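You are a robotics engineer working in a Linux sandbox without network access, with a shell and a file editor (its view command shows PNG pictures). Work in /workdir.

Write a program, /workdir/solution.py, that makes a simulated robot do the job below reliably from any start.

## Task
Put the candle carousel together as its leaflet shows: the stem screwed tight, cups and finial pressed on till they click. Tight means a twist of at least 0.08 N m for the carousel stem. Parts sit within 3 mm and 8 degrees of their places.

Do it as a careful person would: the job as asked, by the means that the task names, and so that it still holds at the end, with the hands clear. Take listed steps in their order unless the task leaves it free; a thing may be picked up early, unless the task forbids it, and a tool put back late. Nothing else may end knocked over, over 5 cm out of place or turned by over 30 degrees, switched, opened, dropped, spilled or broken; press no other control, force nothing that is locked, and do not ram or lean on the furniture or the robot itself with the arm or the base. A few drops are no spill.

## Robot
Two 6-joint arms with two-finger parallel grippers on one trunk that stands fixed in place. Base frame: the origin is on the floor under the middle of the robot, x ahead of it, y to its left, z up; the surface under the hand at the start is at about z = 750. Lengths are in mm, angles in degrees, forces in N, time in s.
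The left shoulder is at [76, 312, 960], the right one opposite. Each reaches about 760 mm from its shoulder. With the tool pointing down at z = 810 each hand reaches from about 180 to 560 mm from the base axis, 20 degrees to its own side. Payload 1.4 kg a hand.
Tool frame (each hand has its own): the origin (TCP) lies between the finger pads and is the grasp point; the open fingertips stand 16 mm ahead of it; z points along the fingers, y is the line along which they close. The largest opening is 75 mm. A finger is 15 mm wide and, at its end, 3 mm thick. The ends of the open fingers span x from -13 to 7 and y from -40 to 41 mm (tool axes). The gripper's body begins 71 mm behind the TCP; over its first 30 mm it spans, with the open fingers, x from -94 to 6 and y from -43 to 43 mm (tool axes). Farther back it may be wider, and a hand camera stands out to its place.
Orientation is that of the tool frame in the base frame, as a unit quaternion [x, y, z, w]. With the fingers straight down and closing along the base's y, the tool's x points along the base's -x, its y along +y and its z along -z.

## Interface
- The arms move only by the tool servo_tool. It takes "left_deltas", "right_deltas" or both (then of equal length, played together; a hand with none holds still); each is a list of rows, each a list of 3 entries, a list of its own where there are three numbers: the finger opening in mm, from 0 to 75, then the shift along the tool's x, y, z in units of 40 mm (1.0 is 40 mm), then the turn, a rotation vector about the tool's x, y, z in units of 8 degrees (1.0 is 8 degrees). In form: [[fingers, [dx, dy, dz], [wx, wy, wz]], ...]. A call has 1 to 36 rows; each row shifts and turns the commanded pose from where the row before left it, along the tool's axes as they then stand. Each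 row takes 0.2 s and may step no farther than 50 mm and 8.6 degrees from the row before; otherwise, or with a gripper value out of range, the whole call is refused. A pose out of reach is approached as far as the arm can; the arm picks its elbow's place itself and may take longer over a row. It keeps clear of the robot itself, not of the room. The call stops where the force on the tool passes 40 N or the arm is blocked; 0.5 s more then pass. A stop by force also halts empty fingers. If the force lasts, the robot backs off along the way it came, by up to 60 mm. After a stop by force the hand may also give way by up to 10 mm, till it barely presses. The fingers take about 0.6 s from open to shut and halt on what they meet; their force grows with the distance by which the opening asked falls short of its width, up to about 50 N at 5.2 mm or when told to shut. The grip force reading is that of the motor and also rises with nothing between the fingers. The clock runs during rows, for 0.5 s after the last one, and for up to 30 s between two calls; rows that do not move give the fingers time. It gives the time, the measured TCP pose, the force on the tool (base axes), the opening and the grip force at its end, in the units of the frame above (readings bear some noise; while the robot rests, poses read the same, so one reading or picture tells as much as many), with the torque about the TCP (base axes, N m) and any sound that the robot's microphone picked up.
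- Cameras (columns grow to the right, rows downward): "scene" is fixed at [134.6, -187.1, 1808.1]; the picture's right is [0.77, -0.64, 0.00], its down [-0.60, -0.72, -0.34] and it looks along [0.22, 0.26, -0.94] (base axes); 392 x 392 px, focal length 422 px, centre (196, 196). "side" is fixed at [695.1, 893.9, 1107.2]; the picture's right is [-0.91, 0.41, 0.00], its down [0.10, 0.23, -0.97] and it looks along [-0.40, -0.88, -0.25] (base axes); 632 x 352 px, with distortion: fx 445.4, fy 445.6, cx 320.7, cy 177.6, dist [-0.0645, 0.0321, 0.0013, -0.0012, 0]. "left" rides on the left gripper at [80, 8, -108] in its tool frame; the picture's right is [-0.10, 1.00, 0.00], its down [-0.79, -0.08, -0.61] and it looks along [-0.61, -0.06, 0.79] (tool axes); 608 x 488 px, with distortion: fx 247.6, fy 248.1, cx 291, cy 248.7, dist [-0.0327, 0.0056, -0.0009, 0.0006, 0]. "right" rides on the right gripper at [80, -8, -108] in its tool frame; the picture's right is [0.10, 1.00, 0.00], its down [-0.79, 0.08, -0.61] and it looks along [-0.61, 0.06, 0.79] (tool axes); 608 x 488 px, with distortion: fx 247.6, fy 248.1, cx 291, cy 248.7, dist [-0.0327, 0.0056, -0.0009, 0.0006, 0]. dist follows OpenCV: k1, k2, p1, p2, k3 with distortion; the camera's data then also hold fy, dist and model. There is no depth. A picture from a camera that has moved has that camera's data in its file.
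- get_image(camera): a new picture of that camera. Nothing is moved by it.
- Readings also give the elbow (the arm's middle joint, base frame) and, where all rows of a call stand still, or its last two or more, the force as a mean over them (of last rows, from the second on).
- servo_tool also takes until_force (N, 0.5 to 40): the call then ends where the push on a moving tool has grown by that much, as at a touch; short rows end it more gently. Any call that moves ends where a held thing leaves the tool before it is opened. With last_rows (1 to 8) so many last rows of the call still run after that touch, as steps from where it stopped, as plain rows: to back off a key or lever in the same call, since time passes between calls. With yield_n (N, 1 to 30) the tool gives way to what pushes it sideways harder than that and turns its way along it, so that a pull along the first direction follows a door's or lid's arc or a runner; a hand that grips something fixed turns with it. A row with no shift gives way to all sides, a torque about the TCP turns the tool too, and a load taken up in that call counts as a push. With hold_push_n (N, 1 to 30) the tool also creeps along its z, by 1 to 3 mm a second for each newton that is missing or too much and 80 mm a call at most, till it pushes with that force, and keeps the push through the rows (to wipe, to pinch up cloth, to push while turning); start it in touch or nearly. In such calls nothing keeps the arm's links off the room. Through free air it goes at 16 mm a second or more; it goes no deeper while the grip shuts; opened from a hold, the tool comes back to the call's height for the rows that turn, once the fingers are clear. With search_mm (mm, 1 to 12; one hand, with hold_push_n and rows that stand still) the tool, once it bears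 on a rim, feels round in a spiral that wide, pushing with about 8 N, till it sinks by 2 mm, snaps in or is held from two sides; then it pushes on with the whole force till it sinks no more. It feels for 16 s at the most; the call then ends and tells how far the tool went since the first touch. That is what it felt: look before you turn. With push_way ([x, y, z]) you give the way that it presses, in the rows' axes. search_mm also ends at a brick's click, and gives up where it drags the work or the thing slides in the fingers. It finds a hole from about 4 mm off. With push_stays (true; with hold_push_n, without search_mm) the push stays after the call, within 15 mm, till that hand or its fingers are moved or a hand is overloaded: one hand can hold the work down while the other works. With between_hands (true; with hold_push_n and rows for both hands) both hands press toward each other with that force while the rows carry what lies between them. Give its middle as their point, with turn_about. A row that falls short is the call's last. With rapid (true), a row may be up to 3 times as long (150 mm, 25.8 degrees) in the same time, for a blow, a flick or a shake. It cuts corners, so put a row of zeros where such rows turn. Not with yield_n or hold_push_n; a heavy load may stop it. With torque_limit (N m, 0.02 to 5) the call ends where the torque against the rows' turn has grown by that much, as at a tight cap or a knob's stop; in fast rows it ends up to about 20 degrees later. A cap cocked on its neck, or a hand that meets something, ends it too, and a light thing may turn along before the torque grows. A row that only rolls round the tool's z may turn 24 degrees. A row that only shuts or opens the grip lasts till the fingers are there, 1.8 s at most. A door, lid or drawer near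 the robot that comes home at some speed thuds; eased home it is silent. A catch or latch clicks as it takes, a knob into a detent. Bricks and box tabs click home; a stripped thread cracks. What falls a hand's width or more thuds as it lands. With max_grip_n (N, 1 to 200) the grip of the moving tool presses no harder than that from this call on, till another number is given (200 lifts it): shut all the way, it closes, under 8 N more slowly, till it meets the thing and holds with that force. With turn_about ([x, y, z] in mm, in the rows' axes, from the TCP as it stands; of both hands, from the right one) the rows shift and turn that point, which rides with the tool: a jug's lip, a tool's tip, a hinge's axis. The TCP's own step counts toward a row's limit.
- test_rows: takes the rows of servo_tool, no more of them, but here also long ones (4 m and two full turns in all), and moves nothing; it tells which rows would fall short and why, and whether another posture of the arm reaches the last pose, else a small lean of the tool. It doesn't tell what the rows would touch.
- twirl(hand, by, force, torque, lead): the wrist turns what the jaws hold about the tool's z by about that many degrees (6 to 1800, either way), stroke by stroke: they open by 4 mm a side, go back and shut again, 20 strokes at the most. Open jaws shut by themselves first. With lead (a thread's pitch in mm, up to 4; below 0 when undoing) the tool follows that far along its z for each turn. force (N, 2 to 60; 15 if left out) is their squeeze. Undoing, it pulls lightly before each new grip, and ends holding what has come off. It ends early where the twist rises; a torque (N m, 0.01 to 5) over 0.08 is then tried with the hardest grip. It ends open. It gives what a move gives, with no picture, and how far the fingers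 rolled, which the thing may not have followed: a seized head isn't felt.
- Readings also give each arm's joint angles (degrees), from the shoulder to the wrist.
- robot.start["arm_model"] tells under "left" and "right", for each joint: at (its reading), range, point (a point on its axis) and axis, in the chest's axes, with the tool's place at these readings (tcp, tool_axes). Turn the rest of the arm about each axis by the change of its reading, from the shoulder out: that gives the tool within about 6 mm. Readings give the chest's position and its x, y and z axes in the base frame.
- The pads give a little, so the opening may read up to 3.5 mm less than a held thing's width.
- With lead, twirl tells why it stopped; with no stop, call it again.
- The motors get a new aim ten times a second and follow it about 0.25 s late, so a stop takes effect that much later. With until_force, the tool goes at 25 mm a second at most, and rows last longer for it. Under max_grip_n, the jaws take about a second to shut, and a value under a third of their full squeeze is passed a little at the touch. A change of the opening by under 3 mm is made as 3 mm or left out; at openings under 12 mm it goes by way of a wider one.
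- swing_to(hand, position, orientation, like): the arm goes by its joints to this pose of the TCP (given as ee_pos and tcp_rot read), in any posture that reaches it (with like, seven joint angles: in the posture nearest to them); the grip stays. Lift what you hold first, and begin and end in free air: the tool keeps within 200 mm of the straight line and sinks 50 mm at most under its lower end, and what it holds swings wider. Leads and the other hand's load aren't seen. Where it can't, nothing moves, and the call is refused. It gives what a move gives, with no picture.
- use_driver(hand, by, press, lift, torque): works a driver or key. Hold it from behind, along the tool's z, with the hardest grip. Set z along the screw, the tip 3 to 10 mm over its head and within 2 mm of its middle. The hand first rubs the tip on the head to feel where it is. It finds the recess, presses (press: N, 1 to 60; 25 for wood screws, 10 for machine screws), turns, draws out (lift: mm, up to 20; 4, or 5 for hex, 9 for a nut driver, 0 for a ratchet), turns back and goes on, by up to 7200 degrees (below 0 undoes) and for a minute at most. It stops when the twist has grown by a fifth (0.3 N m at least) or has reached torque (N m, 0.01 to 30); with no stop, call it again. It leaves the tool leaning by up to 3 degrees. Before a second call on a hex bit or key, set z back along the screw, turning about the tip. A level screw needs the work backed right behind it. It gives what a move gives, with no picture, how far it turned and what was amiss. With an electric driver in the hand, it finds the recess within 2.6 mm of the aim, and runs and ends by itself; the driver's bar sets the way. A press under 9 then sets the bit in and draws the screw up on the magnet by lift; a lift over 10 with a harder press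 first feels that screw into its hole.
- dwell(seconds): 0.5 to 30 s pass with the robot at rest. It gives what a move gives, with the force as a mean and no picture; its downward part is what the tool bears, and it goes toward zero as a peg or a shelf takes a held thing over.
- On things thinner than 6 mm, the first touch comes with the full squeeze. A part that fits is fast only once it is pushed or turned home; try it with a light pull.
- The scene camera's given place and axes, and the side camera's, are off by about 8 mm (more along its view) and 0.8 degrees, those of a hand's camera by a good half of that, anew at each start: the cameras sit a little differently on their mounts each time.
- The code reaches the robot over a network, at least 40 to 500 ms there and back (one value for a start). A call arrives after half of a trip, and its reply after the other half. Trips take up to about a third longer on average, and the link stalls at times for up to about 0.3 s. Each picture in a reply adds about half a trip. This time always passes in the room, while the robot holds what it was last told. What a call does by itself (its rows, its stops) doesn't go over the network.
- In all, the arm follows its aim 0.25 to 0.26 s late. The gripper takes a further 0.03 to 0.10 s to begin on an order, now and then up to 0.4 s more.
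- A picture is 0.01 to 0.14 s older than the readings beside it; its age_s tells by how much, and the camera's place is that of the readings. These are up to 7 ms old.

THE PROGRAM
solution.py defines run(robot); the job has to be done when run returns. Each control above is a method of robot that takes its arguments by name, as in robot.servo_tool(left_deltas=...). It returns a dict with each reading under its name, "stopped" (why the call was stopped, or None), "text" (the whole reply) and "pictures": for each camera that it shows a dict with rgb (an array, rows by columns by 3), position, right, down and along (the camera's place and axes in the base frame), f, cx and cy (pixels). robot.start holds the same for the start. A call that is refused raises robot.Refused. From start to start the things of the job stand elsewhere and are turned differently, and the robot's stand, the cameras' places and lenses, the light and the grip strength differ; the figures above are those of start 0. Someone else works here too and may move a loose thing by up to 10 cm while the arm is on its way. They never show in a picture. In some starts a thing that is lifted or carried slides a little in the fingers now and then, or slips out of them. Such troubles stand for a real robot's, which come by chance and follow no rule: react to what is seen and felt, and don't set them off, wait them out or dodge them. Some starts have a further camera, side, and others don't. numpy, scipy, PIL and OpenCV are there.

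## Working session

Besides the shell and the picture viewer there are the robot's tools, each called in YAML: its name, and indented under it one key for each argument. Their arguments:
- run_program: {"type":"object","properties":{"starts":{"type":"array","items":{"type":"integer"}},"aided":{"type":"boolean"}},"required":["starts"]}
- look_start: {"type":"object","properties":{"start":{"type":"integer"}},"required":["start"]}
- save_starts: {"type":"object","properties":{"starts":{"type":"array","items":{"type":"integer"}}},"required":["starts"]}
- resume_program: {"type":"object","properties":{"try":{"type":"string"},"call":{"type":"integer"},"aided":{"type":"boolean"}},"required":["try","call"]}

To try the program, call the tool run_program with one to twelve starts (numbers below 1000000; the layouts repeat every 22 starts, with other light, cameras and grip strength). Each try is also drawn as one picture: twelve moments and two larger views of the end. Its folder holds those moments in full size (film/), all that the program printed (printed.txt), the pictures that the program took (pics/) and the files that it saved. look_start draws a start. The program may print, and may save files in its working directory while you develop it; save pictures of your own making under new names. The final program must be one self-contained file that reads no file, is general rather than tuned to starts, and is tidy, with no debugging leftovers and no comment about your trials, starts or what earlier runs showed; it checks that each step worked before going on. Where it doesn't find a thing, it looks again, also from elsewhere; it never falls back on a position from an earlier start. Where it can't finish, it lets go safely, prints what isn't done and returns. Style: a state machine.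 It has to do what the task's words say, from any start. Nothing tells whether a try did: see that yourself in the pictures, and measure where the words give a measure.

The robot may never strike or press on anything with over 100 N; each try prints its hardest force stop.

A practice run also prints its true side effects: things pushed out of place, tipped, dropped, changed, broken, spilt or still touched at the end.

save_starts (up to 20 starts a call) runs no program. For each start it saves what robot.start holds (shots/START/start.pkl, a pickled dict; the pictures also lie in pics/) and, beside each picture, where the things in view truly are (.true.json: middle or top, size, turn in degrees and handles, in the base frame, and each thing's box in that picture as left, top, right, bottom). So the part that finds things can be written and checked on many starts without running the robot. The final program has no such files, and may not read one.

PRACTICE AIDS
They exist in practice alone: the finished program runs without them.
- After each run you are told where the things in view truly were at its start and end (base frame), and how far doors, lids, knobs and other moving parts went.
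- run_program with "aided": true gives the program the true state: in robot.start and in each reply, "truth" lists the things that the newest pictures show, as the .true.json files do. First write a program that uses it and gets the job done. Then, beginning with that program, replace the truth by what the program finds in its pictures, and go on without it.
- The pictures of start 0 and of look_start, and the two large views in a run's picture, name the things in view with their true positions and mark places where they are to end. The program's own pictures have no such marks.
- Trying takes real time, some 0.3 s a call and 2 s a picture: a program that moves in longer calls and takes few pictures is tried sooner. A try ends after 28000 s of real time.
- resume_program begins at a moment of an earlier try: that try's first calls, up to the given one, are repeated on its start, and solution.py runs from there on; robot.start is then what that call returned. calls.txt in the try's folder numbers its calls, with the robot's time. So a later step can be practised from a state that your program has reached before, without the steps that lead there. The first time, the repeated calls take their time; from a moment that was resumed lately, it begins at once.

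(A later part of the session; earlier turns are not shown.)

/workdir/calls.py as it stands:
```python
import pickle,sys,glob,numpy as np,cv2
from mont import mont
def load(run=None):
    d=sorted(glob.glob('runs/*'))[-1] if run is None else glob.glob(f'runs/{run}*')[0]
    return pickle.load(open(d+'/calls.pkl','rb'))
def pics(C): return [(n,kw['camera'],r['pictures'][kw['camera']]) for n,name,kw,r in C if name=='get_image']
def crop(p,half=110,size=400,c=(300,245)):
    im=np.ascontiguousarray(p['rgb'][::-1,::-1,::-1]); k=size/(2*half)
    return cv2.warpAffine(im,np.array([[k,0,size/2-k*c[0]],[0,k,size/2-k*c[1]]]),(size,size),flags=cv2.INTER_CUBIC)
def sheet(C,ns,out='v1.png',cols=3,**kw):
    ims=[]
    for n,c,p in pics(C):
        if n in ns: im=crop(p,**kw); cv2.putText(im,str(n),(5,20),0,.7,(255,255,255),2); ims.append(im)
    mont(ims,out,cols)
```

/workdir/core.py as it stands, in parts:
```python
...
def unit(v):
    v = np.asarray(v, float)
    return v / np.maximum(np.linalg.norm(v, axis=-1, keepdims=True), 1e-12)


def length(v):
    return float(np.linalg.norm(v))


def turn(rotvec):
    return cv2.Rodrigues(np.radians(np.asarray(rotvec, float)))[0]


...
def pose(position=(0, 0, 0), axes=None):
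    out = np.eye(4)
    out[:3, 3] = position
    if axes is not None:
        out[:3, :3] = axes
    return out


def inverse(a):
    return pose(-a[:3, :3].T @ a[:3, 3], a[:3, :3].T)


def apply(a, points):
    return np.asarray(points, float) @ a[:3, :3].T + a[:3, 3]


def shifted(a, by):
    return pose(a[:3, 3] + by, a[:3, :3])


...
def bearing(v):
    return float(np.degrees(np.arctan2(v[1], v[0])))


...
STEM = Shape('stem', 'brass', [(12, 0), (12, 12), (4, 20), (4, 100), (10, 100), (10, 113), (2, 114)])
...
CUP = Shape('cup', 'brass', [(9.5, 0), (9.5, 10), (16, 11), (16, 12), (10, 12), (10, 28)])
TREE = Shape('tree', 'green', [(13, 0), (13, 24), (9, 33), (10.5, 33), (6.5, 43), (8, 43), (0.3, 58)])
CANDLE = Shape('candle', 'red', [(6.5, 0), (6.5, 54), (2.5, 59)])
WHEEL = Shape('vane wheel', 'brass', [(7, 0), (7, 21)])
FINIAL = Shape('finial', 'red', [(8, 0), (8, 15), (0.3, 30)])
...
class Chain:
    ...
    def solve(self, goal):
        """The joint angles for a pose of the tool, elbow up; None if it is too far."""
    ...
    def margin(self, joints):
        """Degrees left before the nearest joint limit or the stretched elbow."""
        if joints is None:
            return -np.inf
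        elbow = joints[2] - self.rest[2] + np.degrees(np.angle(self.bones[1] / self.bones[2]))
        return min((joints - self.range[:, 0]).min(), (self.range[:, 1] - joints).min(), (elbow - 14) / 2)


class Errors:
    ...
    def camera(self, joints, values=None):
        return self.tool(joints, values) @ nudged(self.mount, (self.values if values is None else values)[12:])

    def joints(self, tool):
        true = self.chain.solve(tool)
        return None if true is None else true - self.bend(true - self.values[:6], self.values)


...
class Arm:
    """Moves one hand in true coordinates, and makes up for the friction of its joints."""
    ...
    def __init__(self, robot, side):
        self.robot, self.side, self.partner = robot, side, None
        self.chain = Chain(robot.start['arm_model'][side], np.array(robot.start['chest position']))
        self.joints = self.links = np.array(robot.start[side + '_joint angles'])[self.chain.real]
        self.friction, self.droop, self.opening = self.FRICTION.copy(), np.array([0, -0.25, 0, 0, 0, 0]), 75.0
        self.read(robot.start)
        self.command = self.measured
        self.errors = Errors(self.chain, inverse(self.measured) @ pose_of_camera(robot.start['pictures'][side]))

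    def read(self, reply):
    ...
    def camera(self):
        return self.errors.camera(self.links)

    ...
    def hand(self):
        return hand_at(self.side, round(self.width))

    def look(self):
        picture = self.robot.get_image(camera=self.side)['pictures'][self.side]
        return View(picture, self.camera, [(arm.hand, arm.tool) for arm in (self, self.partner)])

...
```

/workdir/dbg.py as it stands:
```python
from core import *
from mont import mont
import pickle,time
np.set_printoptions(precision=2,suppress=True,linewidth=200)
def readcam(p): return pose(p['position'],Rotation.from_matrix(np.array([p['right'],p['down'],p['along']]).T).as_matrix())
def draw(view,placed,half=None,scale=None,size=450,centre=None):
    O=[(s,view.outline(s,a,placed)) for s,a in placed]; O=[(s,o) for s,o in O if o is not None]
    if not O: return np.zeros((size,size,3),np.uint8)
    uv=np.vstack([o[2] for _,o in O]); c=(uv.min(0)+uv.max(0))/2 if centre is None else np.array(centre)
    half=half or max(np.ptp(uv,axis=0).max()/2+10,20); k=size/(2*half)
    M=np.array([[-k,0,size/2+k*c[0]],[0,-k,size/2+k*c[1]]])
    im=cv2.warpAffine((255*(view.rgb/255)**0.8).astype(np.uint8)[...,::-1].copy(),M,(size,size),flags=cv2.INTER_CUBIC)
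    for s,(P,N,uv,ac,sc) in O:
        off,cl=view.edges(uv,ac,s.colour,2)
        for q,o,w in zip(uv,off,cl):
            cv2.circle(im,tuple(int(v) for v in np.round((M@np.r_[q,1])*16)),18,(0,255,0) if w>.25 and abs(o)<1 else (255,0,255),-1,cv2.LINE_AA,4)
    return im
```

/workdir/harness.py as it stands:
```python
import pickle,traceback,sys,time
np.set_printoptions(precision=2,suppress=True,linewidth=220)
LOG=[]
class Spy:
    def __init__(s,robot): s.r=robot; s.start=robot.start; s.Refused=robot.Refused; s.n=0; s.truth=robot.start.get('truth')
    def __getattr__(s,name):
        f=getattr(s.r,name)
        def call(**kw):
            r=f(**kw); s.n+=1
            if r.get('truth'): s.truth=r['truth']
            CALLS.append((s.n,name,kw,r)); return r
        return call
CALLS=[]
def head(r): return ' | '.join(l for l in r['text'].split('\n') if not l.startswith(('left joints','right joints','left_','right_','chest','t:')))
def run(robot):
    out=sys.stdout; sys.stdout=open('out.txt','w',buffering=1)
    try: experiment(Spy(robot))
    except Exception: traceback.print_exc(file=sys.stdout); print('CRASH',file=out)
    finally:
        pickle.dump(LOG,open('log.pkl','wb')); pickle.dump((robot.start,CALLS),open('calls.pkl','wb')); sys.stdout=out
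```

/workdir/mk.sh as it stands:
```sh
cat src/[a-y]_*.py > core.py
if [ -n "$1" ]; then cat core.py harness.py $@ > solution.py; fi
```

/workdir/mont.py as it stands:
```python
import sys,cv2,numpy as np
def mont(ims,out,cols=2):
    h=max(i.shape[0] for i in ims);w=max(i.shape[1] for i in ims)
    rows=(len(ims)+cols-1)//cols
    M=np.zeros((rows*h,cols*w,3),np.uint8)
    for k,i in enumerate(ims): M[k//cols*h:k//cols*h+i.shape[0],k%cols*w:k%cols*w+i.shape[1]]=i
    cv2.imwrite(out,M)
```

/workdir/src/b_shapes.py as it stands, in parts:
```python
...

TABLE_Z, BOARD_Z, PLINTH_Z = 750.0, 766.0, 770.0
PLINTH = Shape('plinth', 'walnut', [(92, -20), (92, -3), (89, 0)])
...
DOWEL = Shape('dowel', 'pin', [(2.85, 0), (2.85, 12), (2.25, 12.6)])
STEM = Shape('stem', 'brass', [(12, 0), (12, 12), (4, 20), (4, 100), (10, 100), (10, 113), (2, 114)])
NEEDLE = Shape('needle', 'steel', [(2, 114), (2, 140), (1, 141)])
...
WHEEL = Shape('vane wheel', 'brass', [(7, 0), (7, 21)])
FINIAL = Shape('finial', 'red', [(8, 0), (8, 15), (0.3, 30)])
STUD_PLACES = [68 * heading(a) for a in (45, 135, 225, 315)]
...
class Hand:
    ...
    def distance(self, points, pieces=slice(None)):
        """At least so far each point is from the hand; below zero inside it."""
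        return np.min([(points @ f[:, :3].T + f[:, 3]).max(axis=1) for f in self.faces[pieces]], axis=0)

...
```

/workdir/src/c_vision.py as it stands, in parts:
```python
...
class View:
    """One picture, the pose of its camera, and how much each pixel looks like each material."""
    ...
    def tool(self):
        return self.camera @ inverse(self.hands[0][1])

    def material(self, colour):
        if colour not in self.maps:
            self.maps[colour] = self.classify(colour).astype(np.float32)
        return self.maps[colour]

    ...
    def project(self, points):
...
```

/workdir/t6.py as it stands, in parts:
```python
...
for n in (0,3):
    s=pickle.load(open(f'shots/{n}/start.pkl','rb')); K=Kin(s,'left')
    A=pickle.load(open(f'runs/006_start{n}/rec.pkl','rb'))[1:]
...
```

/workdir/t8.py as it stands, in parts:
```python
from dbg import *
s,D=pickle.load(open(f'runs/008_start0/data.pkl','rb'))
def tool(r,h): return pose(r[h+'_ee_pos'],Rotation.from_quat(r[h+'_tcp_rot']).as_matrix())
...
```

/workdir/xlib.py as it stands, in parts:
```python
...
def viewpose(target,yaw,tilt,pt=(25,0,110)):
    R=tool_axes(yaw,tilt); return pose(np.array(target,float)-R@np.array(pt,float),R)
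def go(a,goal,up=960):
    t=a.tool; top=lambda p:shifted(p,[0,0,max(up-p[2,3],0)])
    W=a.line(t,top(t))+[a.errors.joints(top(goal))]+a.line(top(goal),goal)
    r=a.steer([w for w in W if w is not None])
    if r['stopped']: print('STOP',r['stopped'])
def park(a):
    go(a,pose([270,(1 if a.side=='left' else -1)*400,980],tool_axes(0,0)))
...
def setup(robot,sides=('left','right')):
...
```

run_program:
  starts: [0]
  aided: true

```text
start 0: the program ran to its end; ended at 317 s after 185 calls; force stops 2, the hardest at 45 N; side effects: none; picture: runs/014_start0/film.png
truly, at the start (base frame, mm): carousel plinth middle [484.0, 50.0, 766.0], turned -90.0 degrees; carousel candle middle [422.0, 325.0, 798.0], turned 90.0 degrees; carousel candle middle [512.0, 325.0, 798.0], turned 90.0 degrees; carousel candle middle [422.0, 375.0, 798.0], turned 90.0 degrees; carousel candle middle [512.0, 375.0, 798.0], turned 90.0 degrees; wooden fir tree middle [331.0, -255.0, 763.0], turned -90.0 degrees; wooden fir tree middle [427.0, -225.0, 795.0], turned -90.0 degrees; vane wheel middle [467.0, -145.0, 776.0], turned -90.0 degrees; candle cup middle [403.0, 188.0, 780.0], turned 44.0 degrees; candle cup middle [507.0, 210.0, 780.0], turned 90.0 degrees; candle cup middle [427.0, 270.0, 780.0], turned 90.0 degrees; candle cup middle [507.0, 270.0, 780.0], turned 90.0 degrees; carousel stem middle [427.0, -275.0, 836.0], turned -90.0 degrees; finial middle [586.0, -259.0, 758.0], turned 179.0 degrees; blue gym shorts middle [370.0, 748.0, 785.0], its own corners (two of the hem, then the upper outer ends) [[401.0, 791.0, 755.0], [303.0, 771.0, 755.0], [304.0, 809.0, 774.0], [380.0, 858.0, 756.0]], the middle of its top edge [284.0, 746.0, 807.0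], 21% lying open; candle board middle [467.0, 295.0, 767.0], turned 0.0 degrees
truly, at the end (base frame, mm): carousel plinth middle [486.0, 49.0, 766.0], turned -90.0 degrees; carousel candle middle [422.0, 325.0, 798.0], turned 90.0 degrees; carousel candle middle [512.0, 325.0, 798.0], turned 90.0 degrees; carousel candle middle [422.0, 375.0, 798.0], turned 90.0 degrees; carousel candle middle [512.0, 375.0, 798.0], turned 90.0 degrees; wooden fir tree middle [331.0, -255.0, 763.0], turned -90.0 degrees; wooden fir tree middle [427.0, -225.0, 795.0], turned -90.0 degrees; vane wheel middle [467.0, -145.0, 776.0], turned -90.0 degrees; candle cup middle [403.0, 188.0, 780.0], turned 44.0 degrees; candle cup middle [507.0, 210.0, 780.0], turned 90.0 degrees; candle cup middle [456.0, 81.0, 785.0], turned 51.0 degrees; candle cup middle [507.0, 270.0, 780.0], turned 90.0 degrees; carousel stem middle [427.0, -275.0, 836.0], turned -90.0 degrees; finial middle [586.0, -259.0, 758.0], turned 179.0 degrees; candle board middle [467.0, 295.0, 767.0], turned 0.0 degrees; trimmings board middle [467.0, -195.0, 762.0], turned -180.0 degrees
```

```bash
cd /workdir && tail -n +15 $(ls -d runs/*|tail -1)/out.txt | grep -v "^ plinth" | cut -c1-200
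```

```text
 in hand [ 0.74  0.13 -0.29 -0.85  0.81  0.  ] 0.87 ([427.0, 271.0, 819.0], 93.0, 1)
hover 34 kin [-3.6   0.22 19.06] own [-2.86 -0.19 18.63] both [-2.21 -1.13 17.4 ] [ 0.8  -0.59] 0.81
low (0, 2) 46 kin [ 1.23  1.94 11.57] own [ 1.94  1.43 11.07] both [ 2.22  1.05 10.71] [-0.7   0.69] 0.93
   trim 0.9084298050801082 8
   z 3 [-0.12  1.08 10.9 ] [-0.48, -0.03, 0.51] 
   z 3 [-1.74  1.85  6.96] [-1.28, 0.36, 1.62] 
   z 3 [-1.98  1.53  6.9 ] [-0.27, -0.26, 3.24] 
   z 3 [-1.97  1.52  6.73] [-1.17, 0.59, 4.78] 
down 60 kin [-2.27  3.13  7.6 ] own [-1.64  2.71  7.09] both [-1.38  2.35  6.74] [0.66 0.87] 0.86
low (0, -1.5) 73 kin [-1.72 -0.9   7.99] own [-1.19 -1.38  7.52] both [-1.16 -1.68  7.19] [1.25 0.09] 0.81
   trim 0.6963321762732804 8
   z 3 [-0.37 -1.65  6.84] [-0.06, 0.17, 4.1] 
   z 3 [-0.22 -1.74  6.94] [-1.6, 0.5, 6.09] 
   z 3 [-0.1  -1.71  6.98] [-2.34, 0.74, 6.51] 
   z 3 [ 0.07 -1.8   7.13] [-2.17, 1.37, 7.67] 
down 87 kin [-0.53 -1.04  7.68] own [-0.02 -1.46  7.34] both [ 0.14 -1.93  6.83] [0.69 0.47] 0.82
low (1.2, 0) 98 kin [ 1.37 -0.49 11.76] own [ 2.07 -0.95 11.22] both [ 2.61 -1.65 10.6 ] [-1.61  0.4 ] 0.8
   trim 0.3900557909930919 8
   z 3 [ 2.84 -0.48 10.57] [0.14, -0.17, 0.52] 
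   z 3 [0.5  0.65 6.03] [-0.71, 0.41, 0.84] 
   z 3 [0.08 0.38 5.71] [-0.15, 0.09, 0.8] 
   z 3 [-0.9   0.87  1.32] [0.04, -0.45, 0.97] 
down 112 kin [-0.85  1.63  2.44] own [-0.3   1.41  2.15] both [-0.2   1.17  1.78] [-0.05 -0.58] 0.58
low (-1.2, 0) 120 kin [-1.08  0.2  12.74] own [-0.51 -0.22 12.22] both [-0.27 -0.63 11.73] [ 0.55 -0.31] 0.87
   trim 0.21830308430340278 4
   z 3 [ 2.48 -1.7   9.33] [-2.16, 1.38, 0.17] 
   z 3 [ 1.72 -1.79  7.17] [-2.32, 1.03, 0.37] 
   z 3 [ 1.85 -1.86  7.07] [-2.44, 1.15, 1.46] 
   z 3 [ 1.82 -1.86  6.97] [-3.69, 1.85, 3.28] 
down 130 kin [ 0.82 -0.37  8.02] own [ 1.26 -0.69  7.8 ] both [ 1.69 -1.34  6.9 ] [ 0.78 -0.34] 0.73
low (0, 0.8) 136 kin [ 1.18  0.12 10.91] own [ 1.82 -0.24 10.53] both [ 2.05 -0.52 10.1 ] [-0.68 -0.29] 0.78
   trim 0.32908561459372127 8
   z 3 [ 1.36 -0.14 10.22] [-0.56, -0.13, 0.69] 
   z 3 [0.68 0.19 8.85] [0.12, -0.15, 1.11] 
   z 3 [-0.53  0.77  5.21] [0.16, -0.46, 0.74] 
   z 3 [-0.7   0.64  4.72] [0.23, -0.21, 0.77] 
down 150 kin [-1.52  1.82  5.25] own [-0.91  1.31  4.74] both [-0.75  1.    4.38] [0.26 0.09] 0.68
low (0, 0) 155 kin [ 0.02 -0.42 11.89] own [ 0.68 -0.83 11.41] both [ 1.26 -1.34 10.78] [-0.91 -0.14] 0.77
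   trim 0.15460368324128615 1
   z 3 [ 3.1  -1.29  7.98] [-1.97, 0.8, 0.15] 
   z 3 [ 2.68 -1.08  6.85] [-3.23, 1.53, 0.91] 
   z 3 [ 2.72 -1.07  6.67] [-3.42, 1.57, 2.46] 
   z 3 [ 2.66 -1.03  6.61] [-2.77, 1.04, 3.11] 
down 162 kin [ 1.83 -0.72  7.96] own [ 2.3  -1.    7.65] both [ 2.58 -1.41  7.18] [0.01 0.34] 0.78
push 8 [ 3.35 -1.68  6.6 ] dq [-0.36  2.65 -0.03 -1.76  0.64 -0.69] [-2.78, 1.05, 6.45] [-0.02, 0.04, 0.0] 
push 16 [ 3.66 -1.66  6.3 ] dq [-0.34  3.46  0.5  -3.11  0.65 -0.67] [-3.74, 1.45, 10.76] [0.03, 0.13, 0.0] 
push 24 [ 3.98 -1.81  6.  ] dq [-0.37  4.3   0.99 -4.43  0.52 -0.8 ] [-4.79, 2.08, 14.88] [0.0, 0.08, -0.02] 
push 32 [ 4.83 -2.23  5.55] dq [-0.35  5.24  1.26 -5.4   0.63 -0.8 ] [-4.89, 2.01, 17.95] [0.04, 0.15, -0.03] 
push 40 [ 5.48 -2.51  5.27] dq [-0.41  6.17  1.57 -6.54  0.5  -0.85] [-6.23, 3.21, 22.39] [0.0, 0.17, -0.02] 
push 48 [ 5.93 -2.67  4.9 ] dq [-0.33  7.17  1.76 -7.61  0.63 -0.8 ] [-7.71, 3.16, 26.39] [0.03, 0.15, -0.04] 
push 56 [ 6.2  -2.8   2.55] dq [-0.38  7.83  2.07 -8.69  0.51 -0.83] [-7.96, 4.07, 29.28] [0.0, 0.17, -0.02] 
push 64 [ 6.39 -2.9   0.1 ] dq [-0.38  8.52  2.28 -9.71  0.63 -0.83] [-9.26, 4.4, 31.62] [0.03, 0.23, -0.03] 
push 72 [ 7.38 -3.43 -0.48] dq [ -0.38   9.45   2.53 -10.77   0.49  -0.97] [-10.02, 4.72, 35.1] [0.04, 0.26, -0.07] 
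push 80 [ 9.53 -4.63  5.24] dq [0. 0. 0. 0. 0. 0.] [-12.35, 6.45, 37.87] [0.01, 0.02, -0.02] stops so far: 1, the hardest at 41 N | stopped in row 3 (left hand): the force on the tool passed its limit
push 88 [10.28 -5.01  6.14] dq [0. 0. 0. 0. 0. 0.] [-11.32, 5.61, 38.98] [0.0, 0.04, -0.04] stops so far: 2, the hardest at 45 N | stopped in row 5 (left hand): the force on the tool passed its limit 
push 60 [ 9.14 -4.46 -0.11] dq [-0.34  7.42  3.16 -9.37  0.61 -0.95] [-6.66, 3.25, 31.01] [0.04, 0.25, -0.03] stops so far: 2, the hardest at 45 N
push 40 [11.08 -5.31  4.08] dq [-0.32  5.53  2.51 -6.02  0.6  -0.93] [-5.61, 2.0, 25.2] [0.05, 0.2, 0.02] stops so far: 2, the hardest at 45 N
push 20 [11.72 -5.46  4.93] dq [-0.3   3.05  1.89 -2.92  0.61 -0.91] [-3.06, 0.89, 16.7] [0.0, 0.14, 0.04] stops so far: 2, the hardest at 45 N
push 0 [11.58 -5.39  5.27] dq [-0.3   0.9   0.74  0.37  0.61 -0.91] [-1.63, 0.06, 8.66] [-0.02, 0.02, 0.01] stops so far: 2, the hardest at 45 N
pushed 179 kin [ 9.42 -4.68  7.18] own [ 9.68 -5.11  6.61] both [ 9.37 -4.99  6.43] [ 1.13 -0.3 ] 0.73
  .. cup ([447.0, 92.0, 791.0], 61.0, 1) rel [-39.  43.  25.] plinth ([486.0, 49.0, 766.0], -90.0, 0) foot [463.19  97.93 775.6 ] F [-2.3, -0.4, 7.1] T [-0.02, 0.02, 0.01] stops so far: 2, the hardest
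  .. cup ([456.0, 81.0, 785.0], 51.0, 56) rel [-30.  32.  19.] plinth ([486.0, 49.0, 766.0], -90.0, 0) foot [463.97  97.48 822.28] F [0.0, 0.6, -0.6] T [-0.02, -0.01, 0.03] stops so far: 2, the hardes
```

```bash
cd /workdir && cat > jlog.py <<'E'
from calls import *
from dbg import *
def jlog(C,s,side,lo,hi):
    class R: start=s
    a=Arm(R,side); last=a.joints
    for n,name,kw,r in C:
        if name=='get_image' or name=='test_rows': continue
        for w,d,t in kw.get(side+'_deltas',[]): a.command=a.command@pose(np.array(d)*40,turn(np.array(t)*8))
        a.read(r)
        if lo<=n<=hi: print(n,'lead',a.chain.solve(a.command)-a.joints,'moved',a.joints-last,r.get(side+'_mean force'))
        last=a.joints
if __name__=='__main__':
    s,C=load(); jlog(C,s,sys.argv[1],int(sys.argv[2]),int(sys.argv[3]))
E
python jlog.py left 137 160;python jlog.py left 119 128
```

```text
137 lead [-0.38 -1.68  0.45  0.77  0.44 -0.77] moved [-0.06 -0.07  0.07  0.01  0.1  -0.07] [2.5, -1.65, -0.45]
138 lead [-0.41 -1.76  0.53  0.64 -0.76 -0.65] moved [ 0.03  0.08 -0.08  0.22 -0.13 -0.12] [2.0, -1.31, -0.76]
139 lead [-0.45 -1.8   0.61  0.49 -1.03 -0.73] moved [ 0.04  0.04 -0.08  0.16  0.02  0.08] [2.23, -1.36, -1.16]
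140 lead [-0.41 -1.67  0.48 -0.56 -0.84 -0.7 ] moved [-0.04 -0.13  0.13 -0.13 -0.47 -0.03] [2.22, -1.52, -1.1]
141 lead [-0.37 -1.63  0.37 -0.53  0.45 -0.62] moved [-0.04 -0.04  0.11 -0.16  0.45 -0.08] [1.6, -0.92, -0.98]
142 lead [-0.4  -1.6   0.35 -0.53 -0.7  -0.67] moved [ 0.03 -0.02  0.02 -0.12 -0.1   0.05] [2.45, -1.21, -1.05]
143 lead [-0.41 -1.57  0.31 -0.41 -0.88 -0.68] moved [ 0.01 -0.03  0.04 -0.12  0.    0.01] [2.07, -1.15, -0.89]
144 lead [-0.38 -1.62  0.4   0.56 -0.83 -0.67] moved [-0.03  0.05 -0.09  0.15 -0.24 -0.01] [2.41, -1.45, -1.0]
145 lead [-0.39  1.02  0.41  0.46 -0.83 -0.67] moved [ 0.02  0.15 -0.01  0.09 -0.    0.01] [-0.56, -0.13, 0.69]
146 lead [-0.41  1.25  0.44  0.4  -0.82 -0.57] moved [ 0.02  0.2  -0.02  0.07 -0.01 -0.1 ] [0.12, -0.15, 1.11]
147 lead [-0.38  1.15  0.47  0.41 -0.81 -0.57] moved [-0.03  0.52 -0.04 -0.01 -0.01 -0.  ] [0.16, -0.46, 0.74]
148 lead [-0.34  1.54  0.4   0.52 -0.69 -0.54] moved [-0.04  0.03  0.07 -0.1  -0.12 -0.03] [0.23, -0.21, 0.77]
151 lead [-0.3  -1.99 -1.63  1.13 -0.67 -0.46] moved [-0.03 -1.29 -0.64  2.62 -0.02 -0.07] None
152 lead [-0.34  1.09 -1.43 -0.21 -0.61  0.31] moved [-0.02  0.02  0.02 -1.27 -0.47  0.93] None
153 lead [-0.39  1.02 -1.06 -0.54  0.54 -1.01] moved [ 0.03  0.79 -0.18 -0.57  0.31 -0.37] None
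156 lead [-0.4   0.97 -1.04 -0.52  0.63 -0.74] moved [ 0.    0.05 -0.02 -0.02  0.09 -0.26] [-2.49, 1.04, 0.3]
157 lead [-0.4   0.95 -0.92 -0.09  0.51 -0.74] moved [ 0.01  0.44 -0.13 -0.43  0.12  0.  ] [-1.97, 0.8, 0.15]
158 lead [-0.38  1.25 -0.99 -0.    0.63 -0.83] moved [-0.02  0.11  0.08 -0.09 -0.11  0.09] [-3.23, 1.53, 0.91]
159 lead [-0.37  1.44 -0.59 -0.41  0.64 -0.71] moved [-0.01  0.24 -0.4   0.41 -0.02 -0.12] [-3.42, 1.57, 2.46]
160 lead [-0.36  1.86 -0.61 -0.4   0.64 -0.69] moved [-0.01 -0.01  0.02 -0.01 -0.   -0.01] [-2.77, 1.04, 3.11]
121 lead [-0.24  0.86 -1.01 -0.79  0.46 -0.65] moved [ 0.03  0.15 -0.08 -0.07  0.25  0.16] [-3.15, 1.39, 0.04]
122 lead [-0.23  0.83 -0.91 -0.97 -0.67 -0.51] moved [-0.01  0.02 -0.09  0.07 -0.25 -0.14] [-2.38, 1.32, -0.08]
123 lead [-0.27  0.79 -0.81 -1.11 -0.83 -0.55] moved [ 0.04  0.04 -0.1   0.05  0.01  0.04] [-2.59, 1.7, -0.32]
124 lead [-0.27  0.74 -0.77 -1.1  -0.88 -0.56] moved [ 0.    0.05 -0.04 -0.01 -0.11  0.01] [-2.84, 1.53, -0.24]
125 lead [-0.3   0.83 -0.78 -0.52 -0.9  -0.61] moved [ 0.03  0.33  0.01 -0.58  0.01  0.05] [-2.16, 1.38, 0.17]
126 lead [-0.21  0.95 -0.78 -0.46 -0.76 -0.52] moved [-0.09  0.3  -0.   -0.06 -0.14 -0.09] [-2.32, 1.03, 0.37]
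127 lead [-0.25  1.33 -0.74 -0.46 -0.77 -0.55] moved [ 0.04  0.04 -0.04 -0.    0.01  0.03] [-2.44, 1.15, 1.46]
128 lead [-0.19  1.74 -0.75 -0.44 -0.76 -0.49] moved [-0.06  0.01  0.01 -0.01 -0.01 -0.06] [-3.69, 1.85, 3.28]
```

```bash
cd /workdir && cat > t16.py <<'E'
from dbg import *
ims=[]
for n in(0,4,6,12,15,18,14,20):
    s=pickle.load(open(f'shots/{n}/start.pkl','rb')); p=s['pictures']['scene']; v=View(p,readcam(p))
    xs,ys=np.meshgrid(np.arange(950,200,-2.5),np.arange(700,-600,-2.5),indexing='ij')
    uv=v.project(np.c_[xs.ravel(),ys.ravel(),np.full(xs.size,750.)]).reshape(*xs.shape,2)
    im=cv2.remap(p['rgb'],uv.astype(np.float32),None,cv2.INTER_CUBIC)[...,::-1].copy()
    for x in(600,700,800): im[int((950-x)/2.5),::4]=(0,255,255)
    for y in(-300,0,300): im[::4,int((700-y)/2.5)]=(0,255,255)
    cv2.putText(im,str(n),(5,20),0,.7,(255,0,0),2); ims.append(im)
mont(ims,'v1.png',2)
E
python t16.py
```

```text
(no output)
```

View /workdir/v1.png

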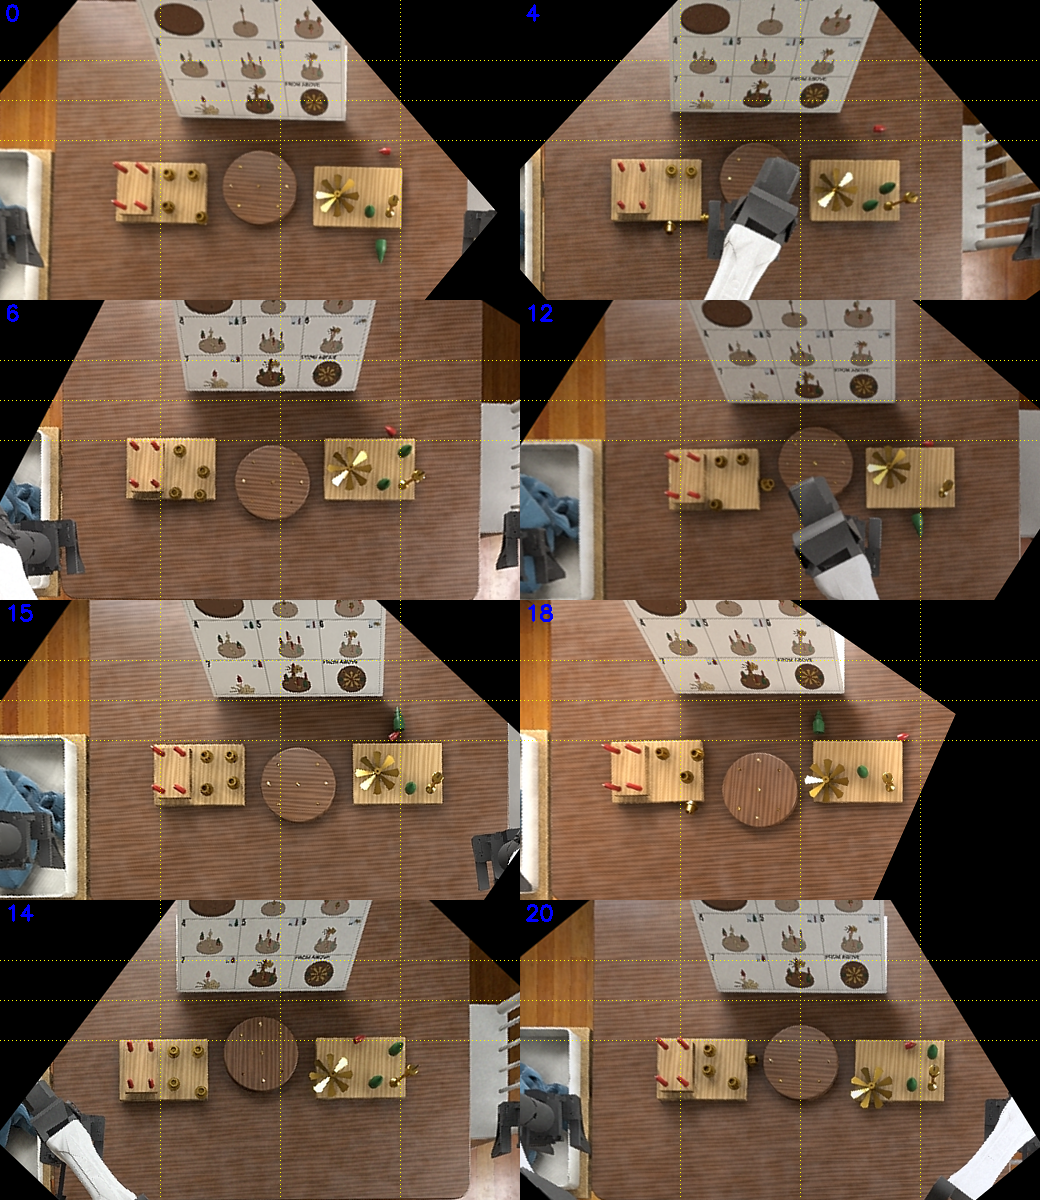

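```bash
cd /workdir && cat > t17.py <<'E'
from dbg import *
ims=[]
for n,h,k in((2,'left',1),(17,'left',1),(7,'left',1),(10,'right',1),(18,'right',0),(21,'right',1)):
    s,data=pickle.load(open(f'runs/009_start{n}/data.pkl','rb'))
    d=[d for d in data if d['tag']=='s' and d['h']==h][k]; v=View(d['pic'],pose())
    f=lambda im:np.ascontiguousarray(im[::-1,::-1][200:460,60:560])
    ims.append(f(d['pic']['rgb'][...,::-1]))
    b=v.material('brass'); m=np.dstack([b*0,np.maximum(b,v.material('green')),np.maximum(b,v.material('red'))]); ims.append(f((m*255).astype(np.uint8)))
mont(ims,'v1.png',2)
E
python t17.py
```

```text
(no output)
```

View /workdir/v1.png

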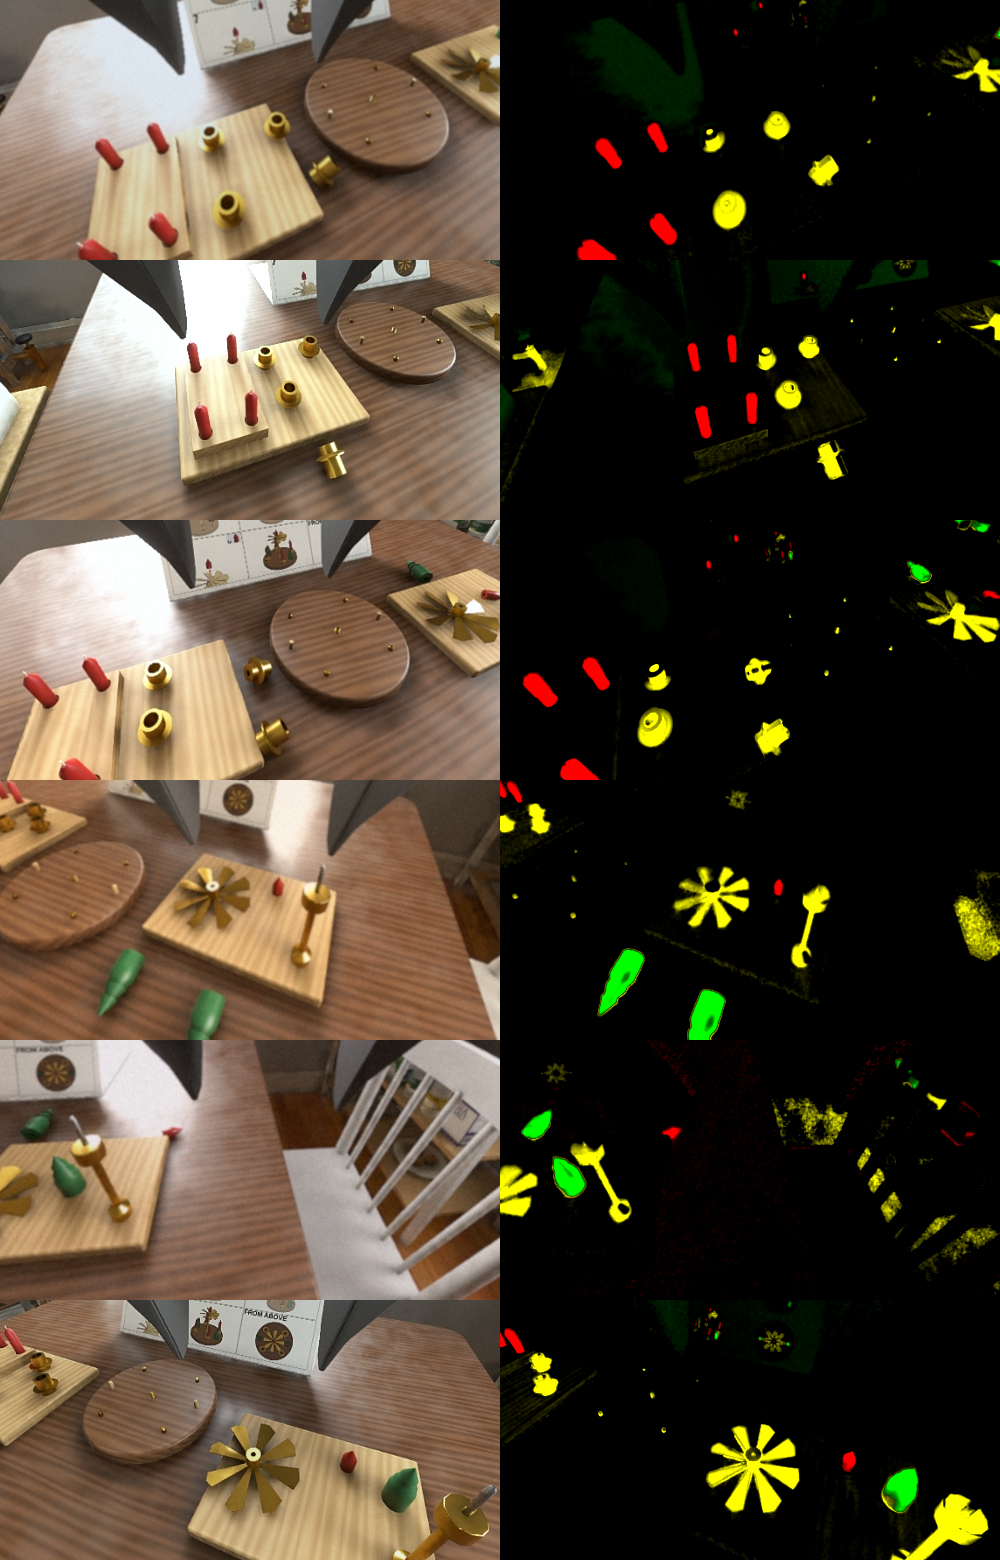

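```bash
cd /workdir && cat > t18.py <<'E'
from dbg import *
s,data=pickle.load(open('runs/008_start0/data.pkl','rb'))
SH={'candle cup':CUP,'wooden fir tree':TREE,'carousel stem':STEM,'carousel candle':CANDLE,'finial':FINIAL,'vane wheel':WHEEL}
def tpose(t,shape,H=None):
    ax=turn(Z*t['yaw'])@turn(Y*t['tilt'])
    return pose(np.array(t['centre'])-ax[:,2]*(H or t['size'][2])/2,ax)
if __name__=='__main__':
  ims=[]
  for i,d in enumerate(data[15:30],15):
    v=View(d['pic'],readcam(d['pic'])); h=d['h']; tcp=np.array(d['r'][h+'_ee_pos'])
    T=[t for t in s['truth'] if t['name'] in SH]
    t=min(T,key=lambda t:length(v.project(t['centre'])[0]-[291,200])+length(t['centre']-v.camera[:3,3])*.3)
    print(i,d['tag'],t['name'],t['centre'],t['yaw'],t['tilt'])
    c=v.project(t['centre'])[0]; k=248/length(t['centre']-v.camera[:3,3]); half=max(t['size'])*k*.6+22
    M=np.array([[-1,0,c[0]+half],[0,-1,c[1]+half]])*(200/half)
    im=cv2.warpAffine(d['pic']['rgb'][...,::-1].copy(),M,(400,400),flags=cv2.INTER_CUBIC); cv2.putText(im,str(i),(5,20),0,.7,(255,0,0),2); ims.append(im)
  mont([cv2.resize(i,(300,300)) for i in ims],'v1.png',5)
E
python t18.py
```

```text
15 part candle cup [403.0, 188.0, 780.0] 44.0 0
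16 part candle cup [403.0, 188.0, 780.0] 44.0 0
17 part candle cup [403.0, 188.0, 780.0] 44.0 0
18 part carousel candle [422.0, 375.0, 798.0] 90.0 0
19 part carousel candle [422.0, 325.0, 798.0] 90.0 0
20 part carousel stem [427.0, -275.0, 836.0] -90.0 0
21 part carousel stem [427.0, -275.0, 836.0] -90.0 0
22 part carousel stem [427.0, -275.0, 836.0] -90.0 0
23 part wooden fir tree [331.0, -255.0, 763.0] -90.0 90
24 part wooden fir tree [331.0, -255.0, 763.0] -90.0 90
25 part wooden fir tree [331.0, -255.0, 763.0] -90.0 90
26 part vane wheel [467.0, -145.0, 776.0] -90.0 0
27 part vane wheel [467.0, -145.0, 776.0] -90.0 0
28 part vane wheel [467.0, -145.0, 776.0] -90.0 0
29 part finial [586.0, -259.0, 758.0] 179.0 90
```

View /workdir/v1.png

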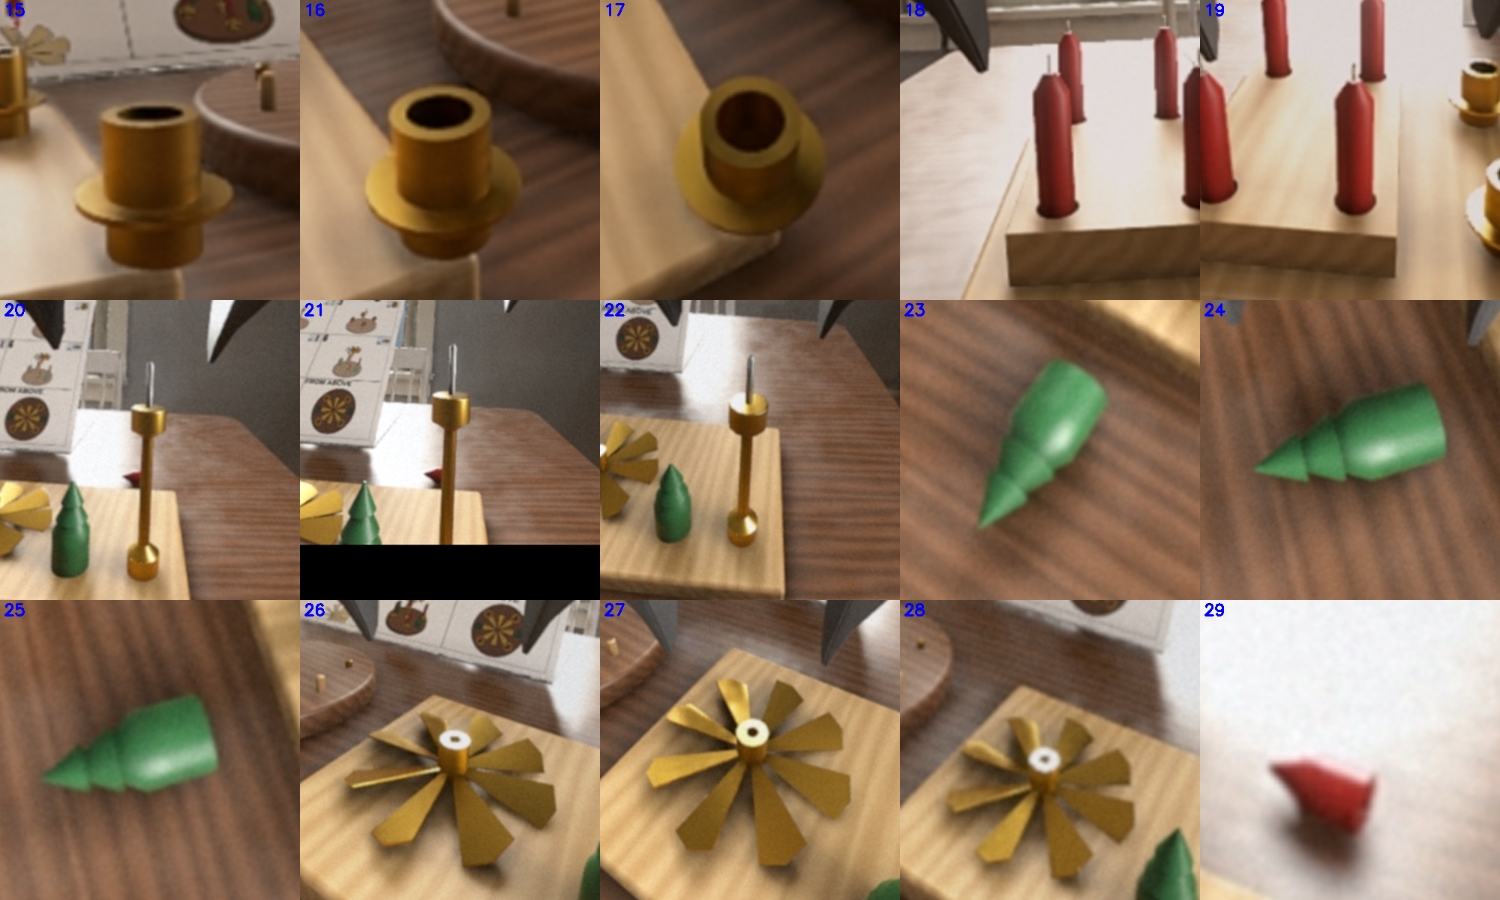

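```bash
cd /workdir && python - <<'E'
s=open('src/b_shapes.py').read()
s=s.replace('''TABLE_Z, BOARD_Z''','''class Blades:
    """The vane wheel's eight flat blades; corners are (radius, half width) along one of them."""

    colour = 'brass'

    def __init__(self, corners, height, pitch):
        self.half = np.array(corners, float)
        self.radius = self.half[:, 0].max()
        self.frames = [pose(Z * height, turn(Z * 45 * i) @ turn(X * pitch)) for i in range(8)]
        self.rim = np.vstack([self.half * [1, -1], self.half[-2::-1]]) @ np.eye(2, 3)

    def depth(self, eye, rays):
        nearest = np.full(len(rays), np.inf)
        for frame in self.frames:
            start, way = apply(inverse(frame), eye), rays @ frame[:3, :3]
            t = -start[2] / np.where(np.abs(way[:, 2]) < 1e-9, 1e-9, way[:, 2])
            x, y = (start[:2] + t[:, None] * way[:, :2]).T
            hit = (t > 0) & (np.abs(y) < np.interp(x, *self.half.T, left=0, right=0))
            nearest = np.where(hit, np.minimum(nearest, t), nearest)
        return nearest

    def outline(self, eye, spacing):
        points, normals = [], []
        for frame in self.frames:
            rim = apply(frame, self.rim)
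            for p, q in zip(rim[:-1], rim[1:]):
                count = int(length(q - p) / spacing / 1.5) + 1
                points.append(p + (q - p) * (np.arange(count)[:, None] + 0.5) / count)
                normals.append(unit(np.cross(q - p, eye - points[-1])) * np.sign((eye - p) @ frame[:3, 2]))
        points, normals = np.vstack(points), np.vstack(normals)
        free = np.isinf(self.depth(eye, unit(points + 0.7 * normals - eye)))
        return points[free], normals[free]


TABLE_Z, BOARD_Z''')
s=s.replace("FINIAL = ","BLADES = Blades([(7, 2.5), (49, 11), (54, 0)], 5, 22)\nFINIAL = ")
s=s.replace("[(12, 0), (12, 12), (4, 20), (4, 100), (10, 100), (10, 113), (2, 114)]","[(10, 0), (10, 12), (4, 20), (4, 100), (12, 100), (12, 113), (2, 114)]")
open('src/b_shapes.py','w').write(s)
E
cat > x4.py <<'E'
def experiment(robot):
    A,C=setup(robot); T=robot.start['truth']
    for t in T:
        n=t['name']; c=np.array(t['centre'])+robot.shift
        if 'board' in n or 'plinth' in n or 'shorts' in n: continue
        if n=='carousel candle' and c[1]>min(u['centre'][1] for u in T if u['name']==n)+10: continue
        a=A['left' if ('cand' in n) else 'right']; b=bearing(c-a.chain.origins[0]); k=0
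        if a.partner.tool[0,3]>330: park(a.partner)
        tall=[np.array(u['centre'])+robot.shift+Z*z for u in T if 'board' not in u['name'] for z in np.linspace(-.5,.5,8)*u['size'][2]]
        for yaw,tilt in((b-60,10),(b-30,40),(b+30,35),(b+60,0),(b,20),(b,-10),(b,45)):
            for dist in range(45 if 'stem' not in n else 100,160,15):
                g=viewpose(c,yaw,tilt,(10,0,dist))
                if a.chain.margin(a.errors.joints(g))>4 and a.chain.margin(a.errors.joints(shifted(g,Z*max(960-g[2,3],0))))>0 and a.hand.distance(apply(inverse(g),np.vstack([np.array(tall)-Z*z for z in(0,30,60,90)]))).min()>32 and apply(g,a.hand.points)[:,2].min()>800: break
            else: continue
            go(a,g); v=a.look(); LOG.append((t,robot.shift,v.picture,v.camera,a.side,a.tool)); k+=1
            if k>=(2 if 'cand' in n else 4): break
    for a in A.values(): park(a)
E
sh mk.sh xlib.py x4.py
```

```text
(no output)
```

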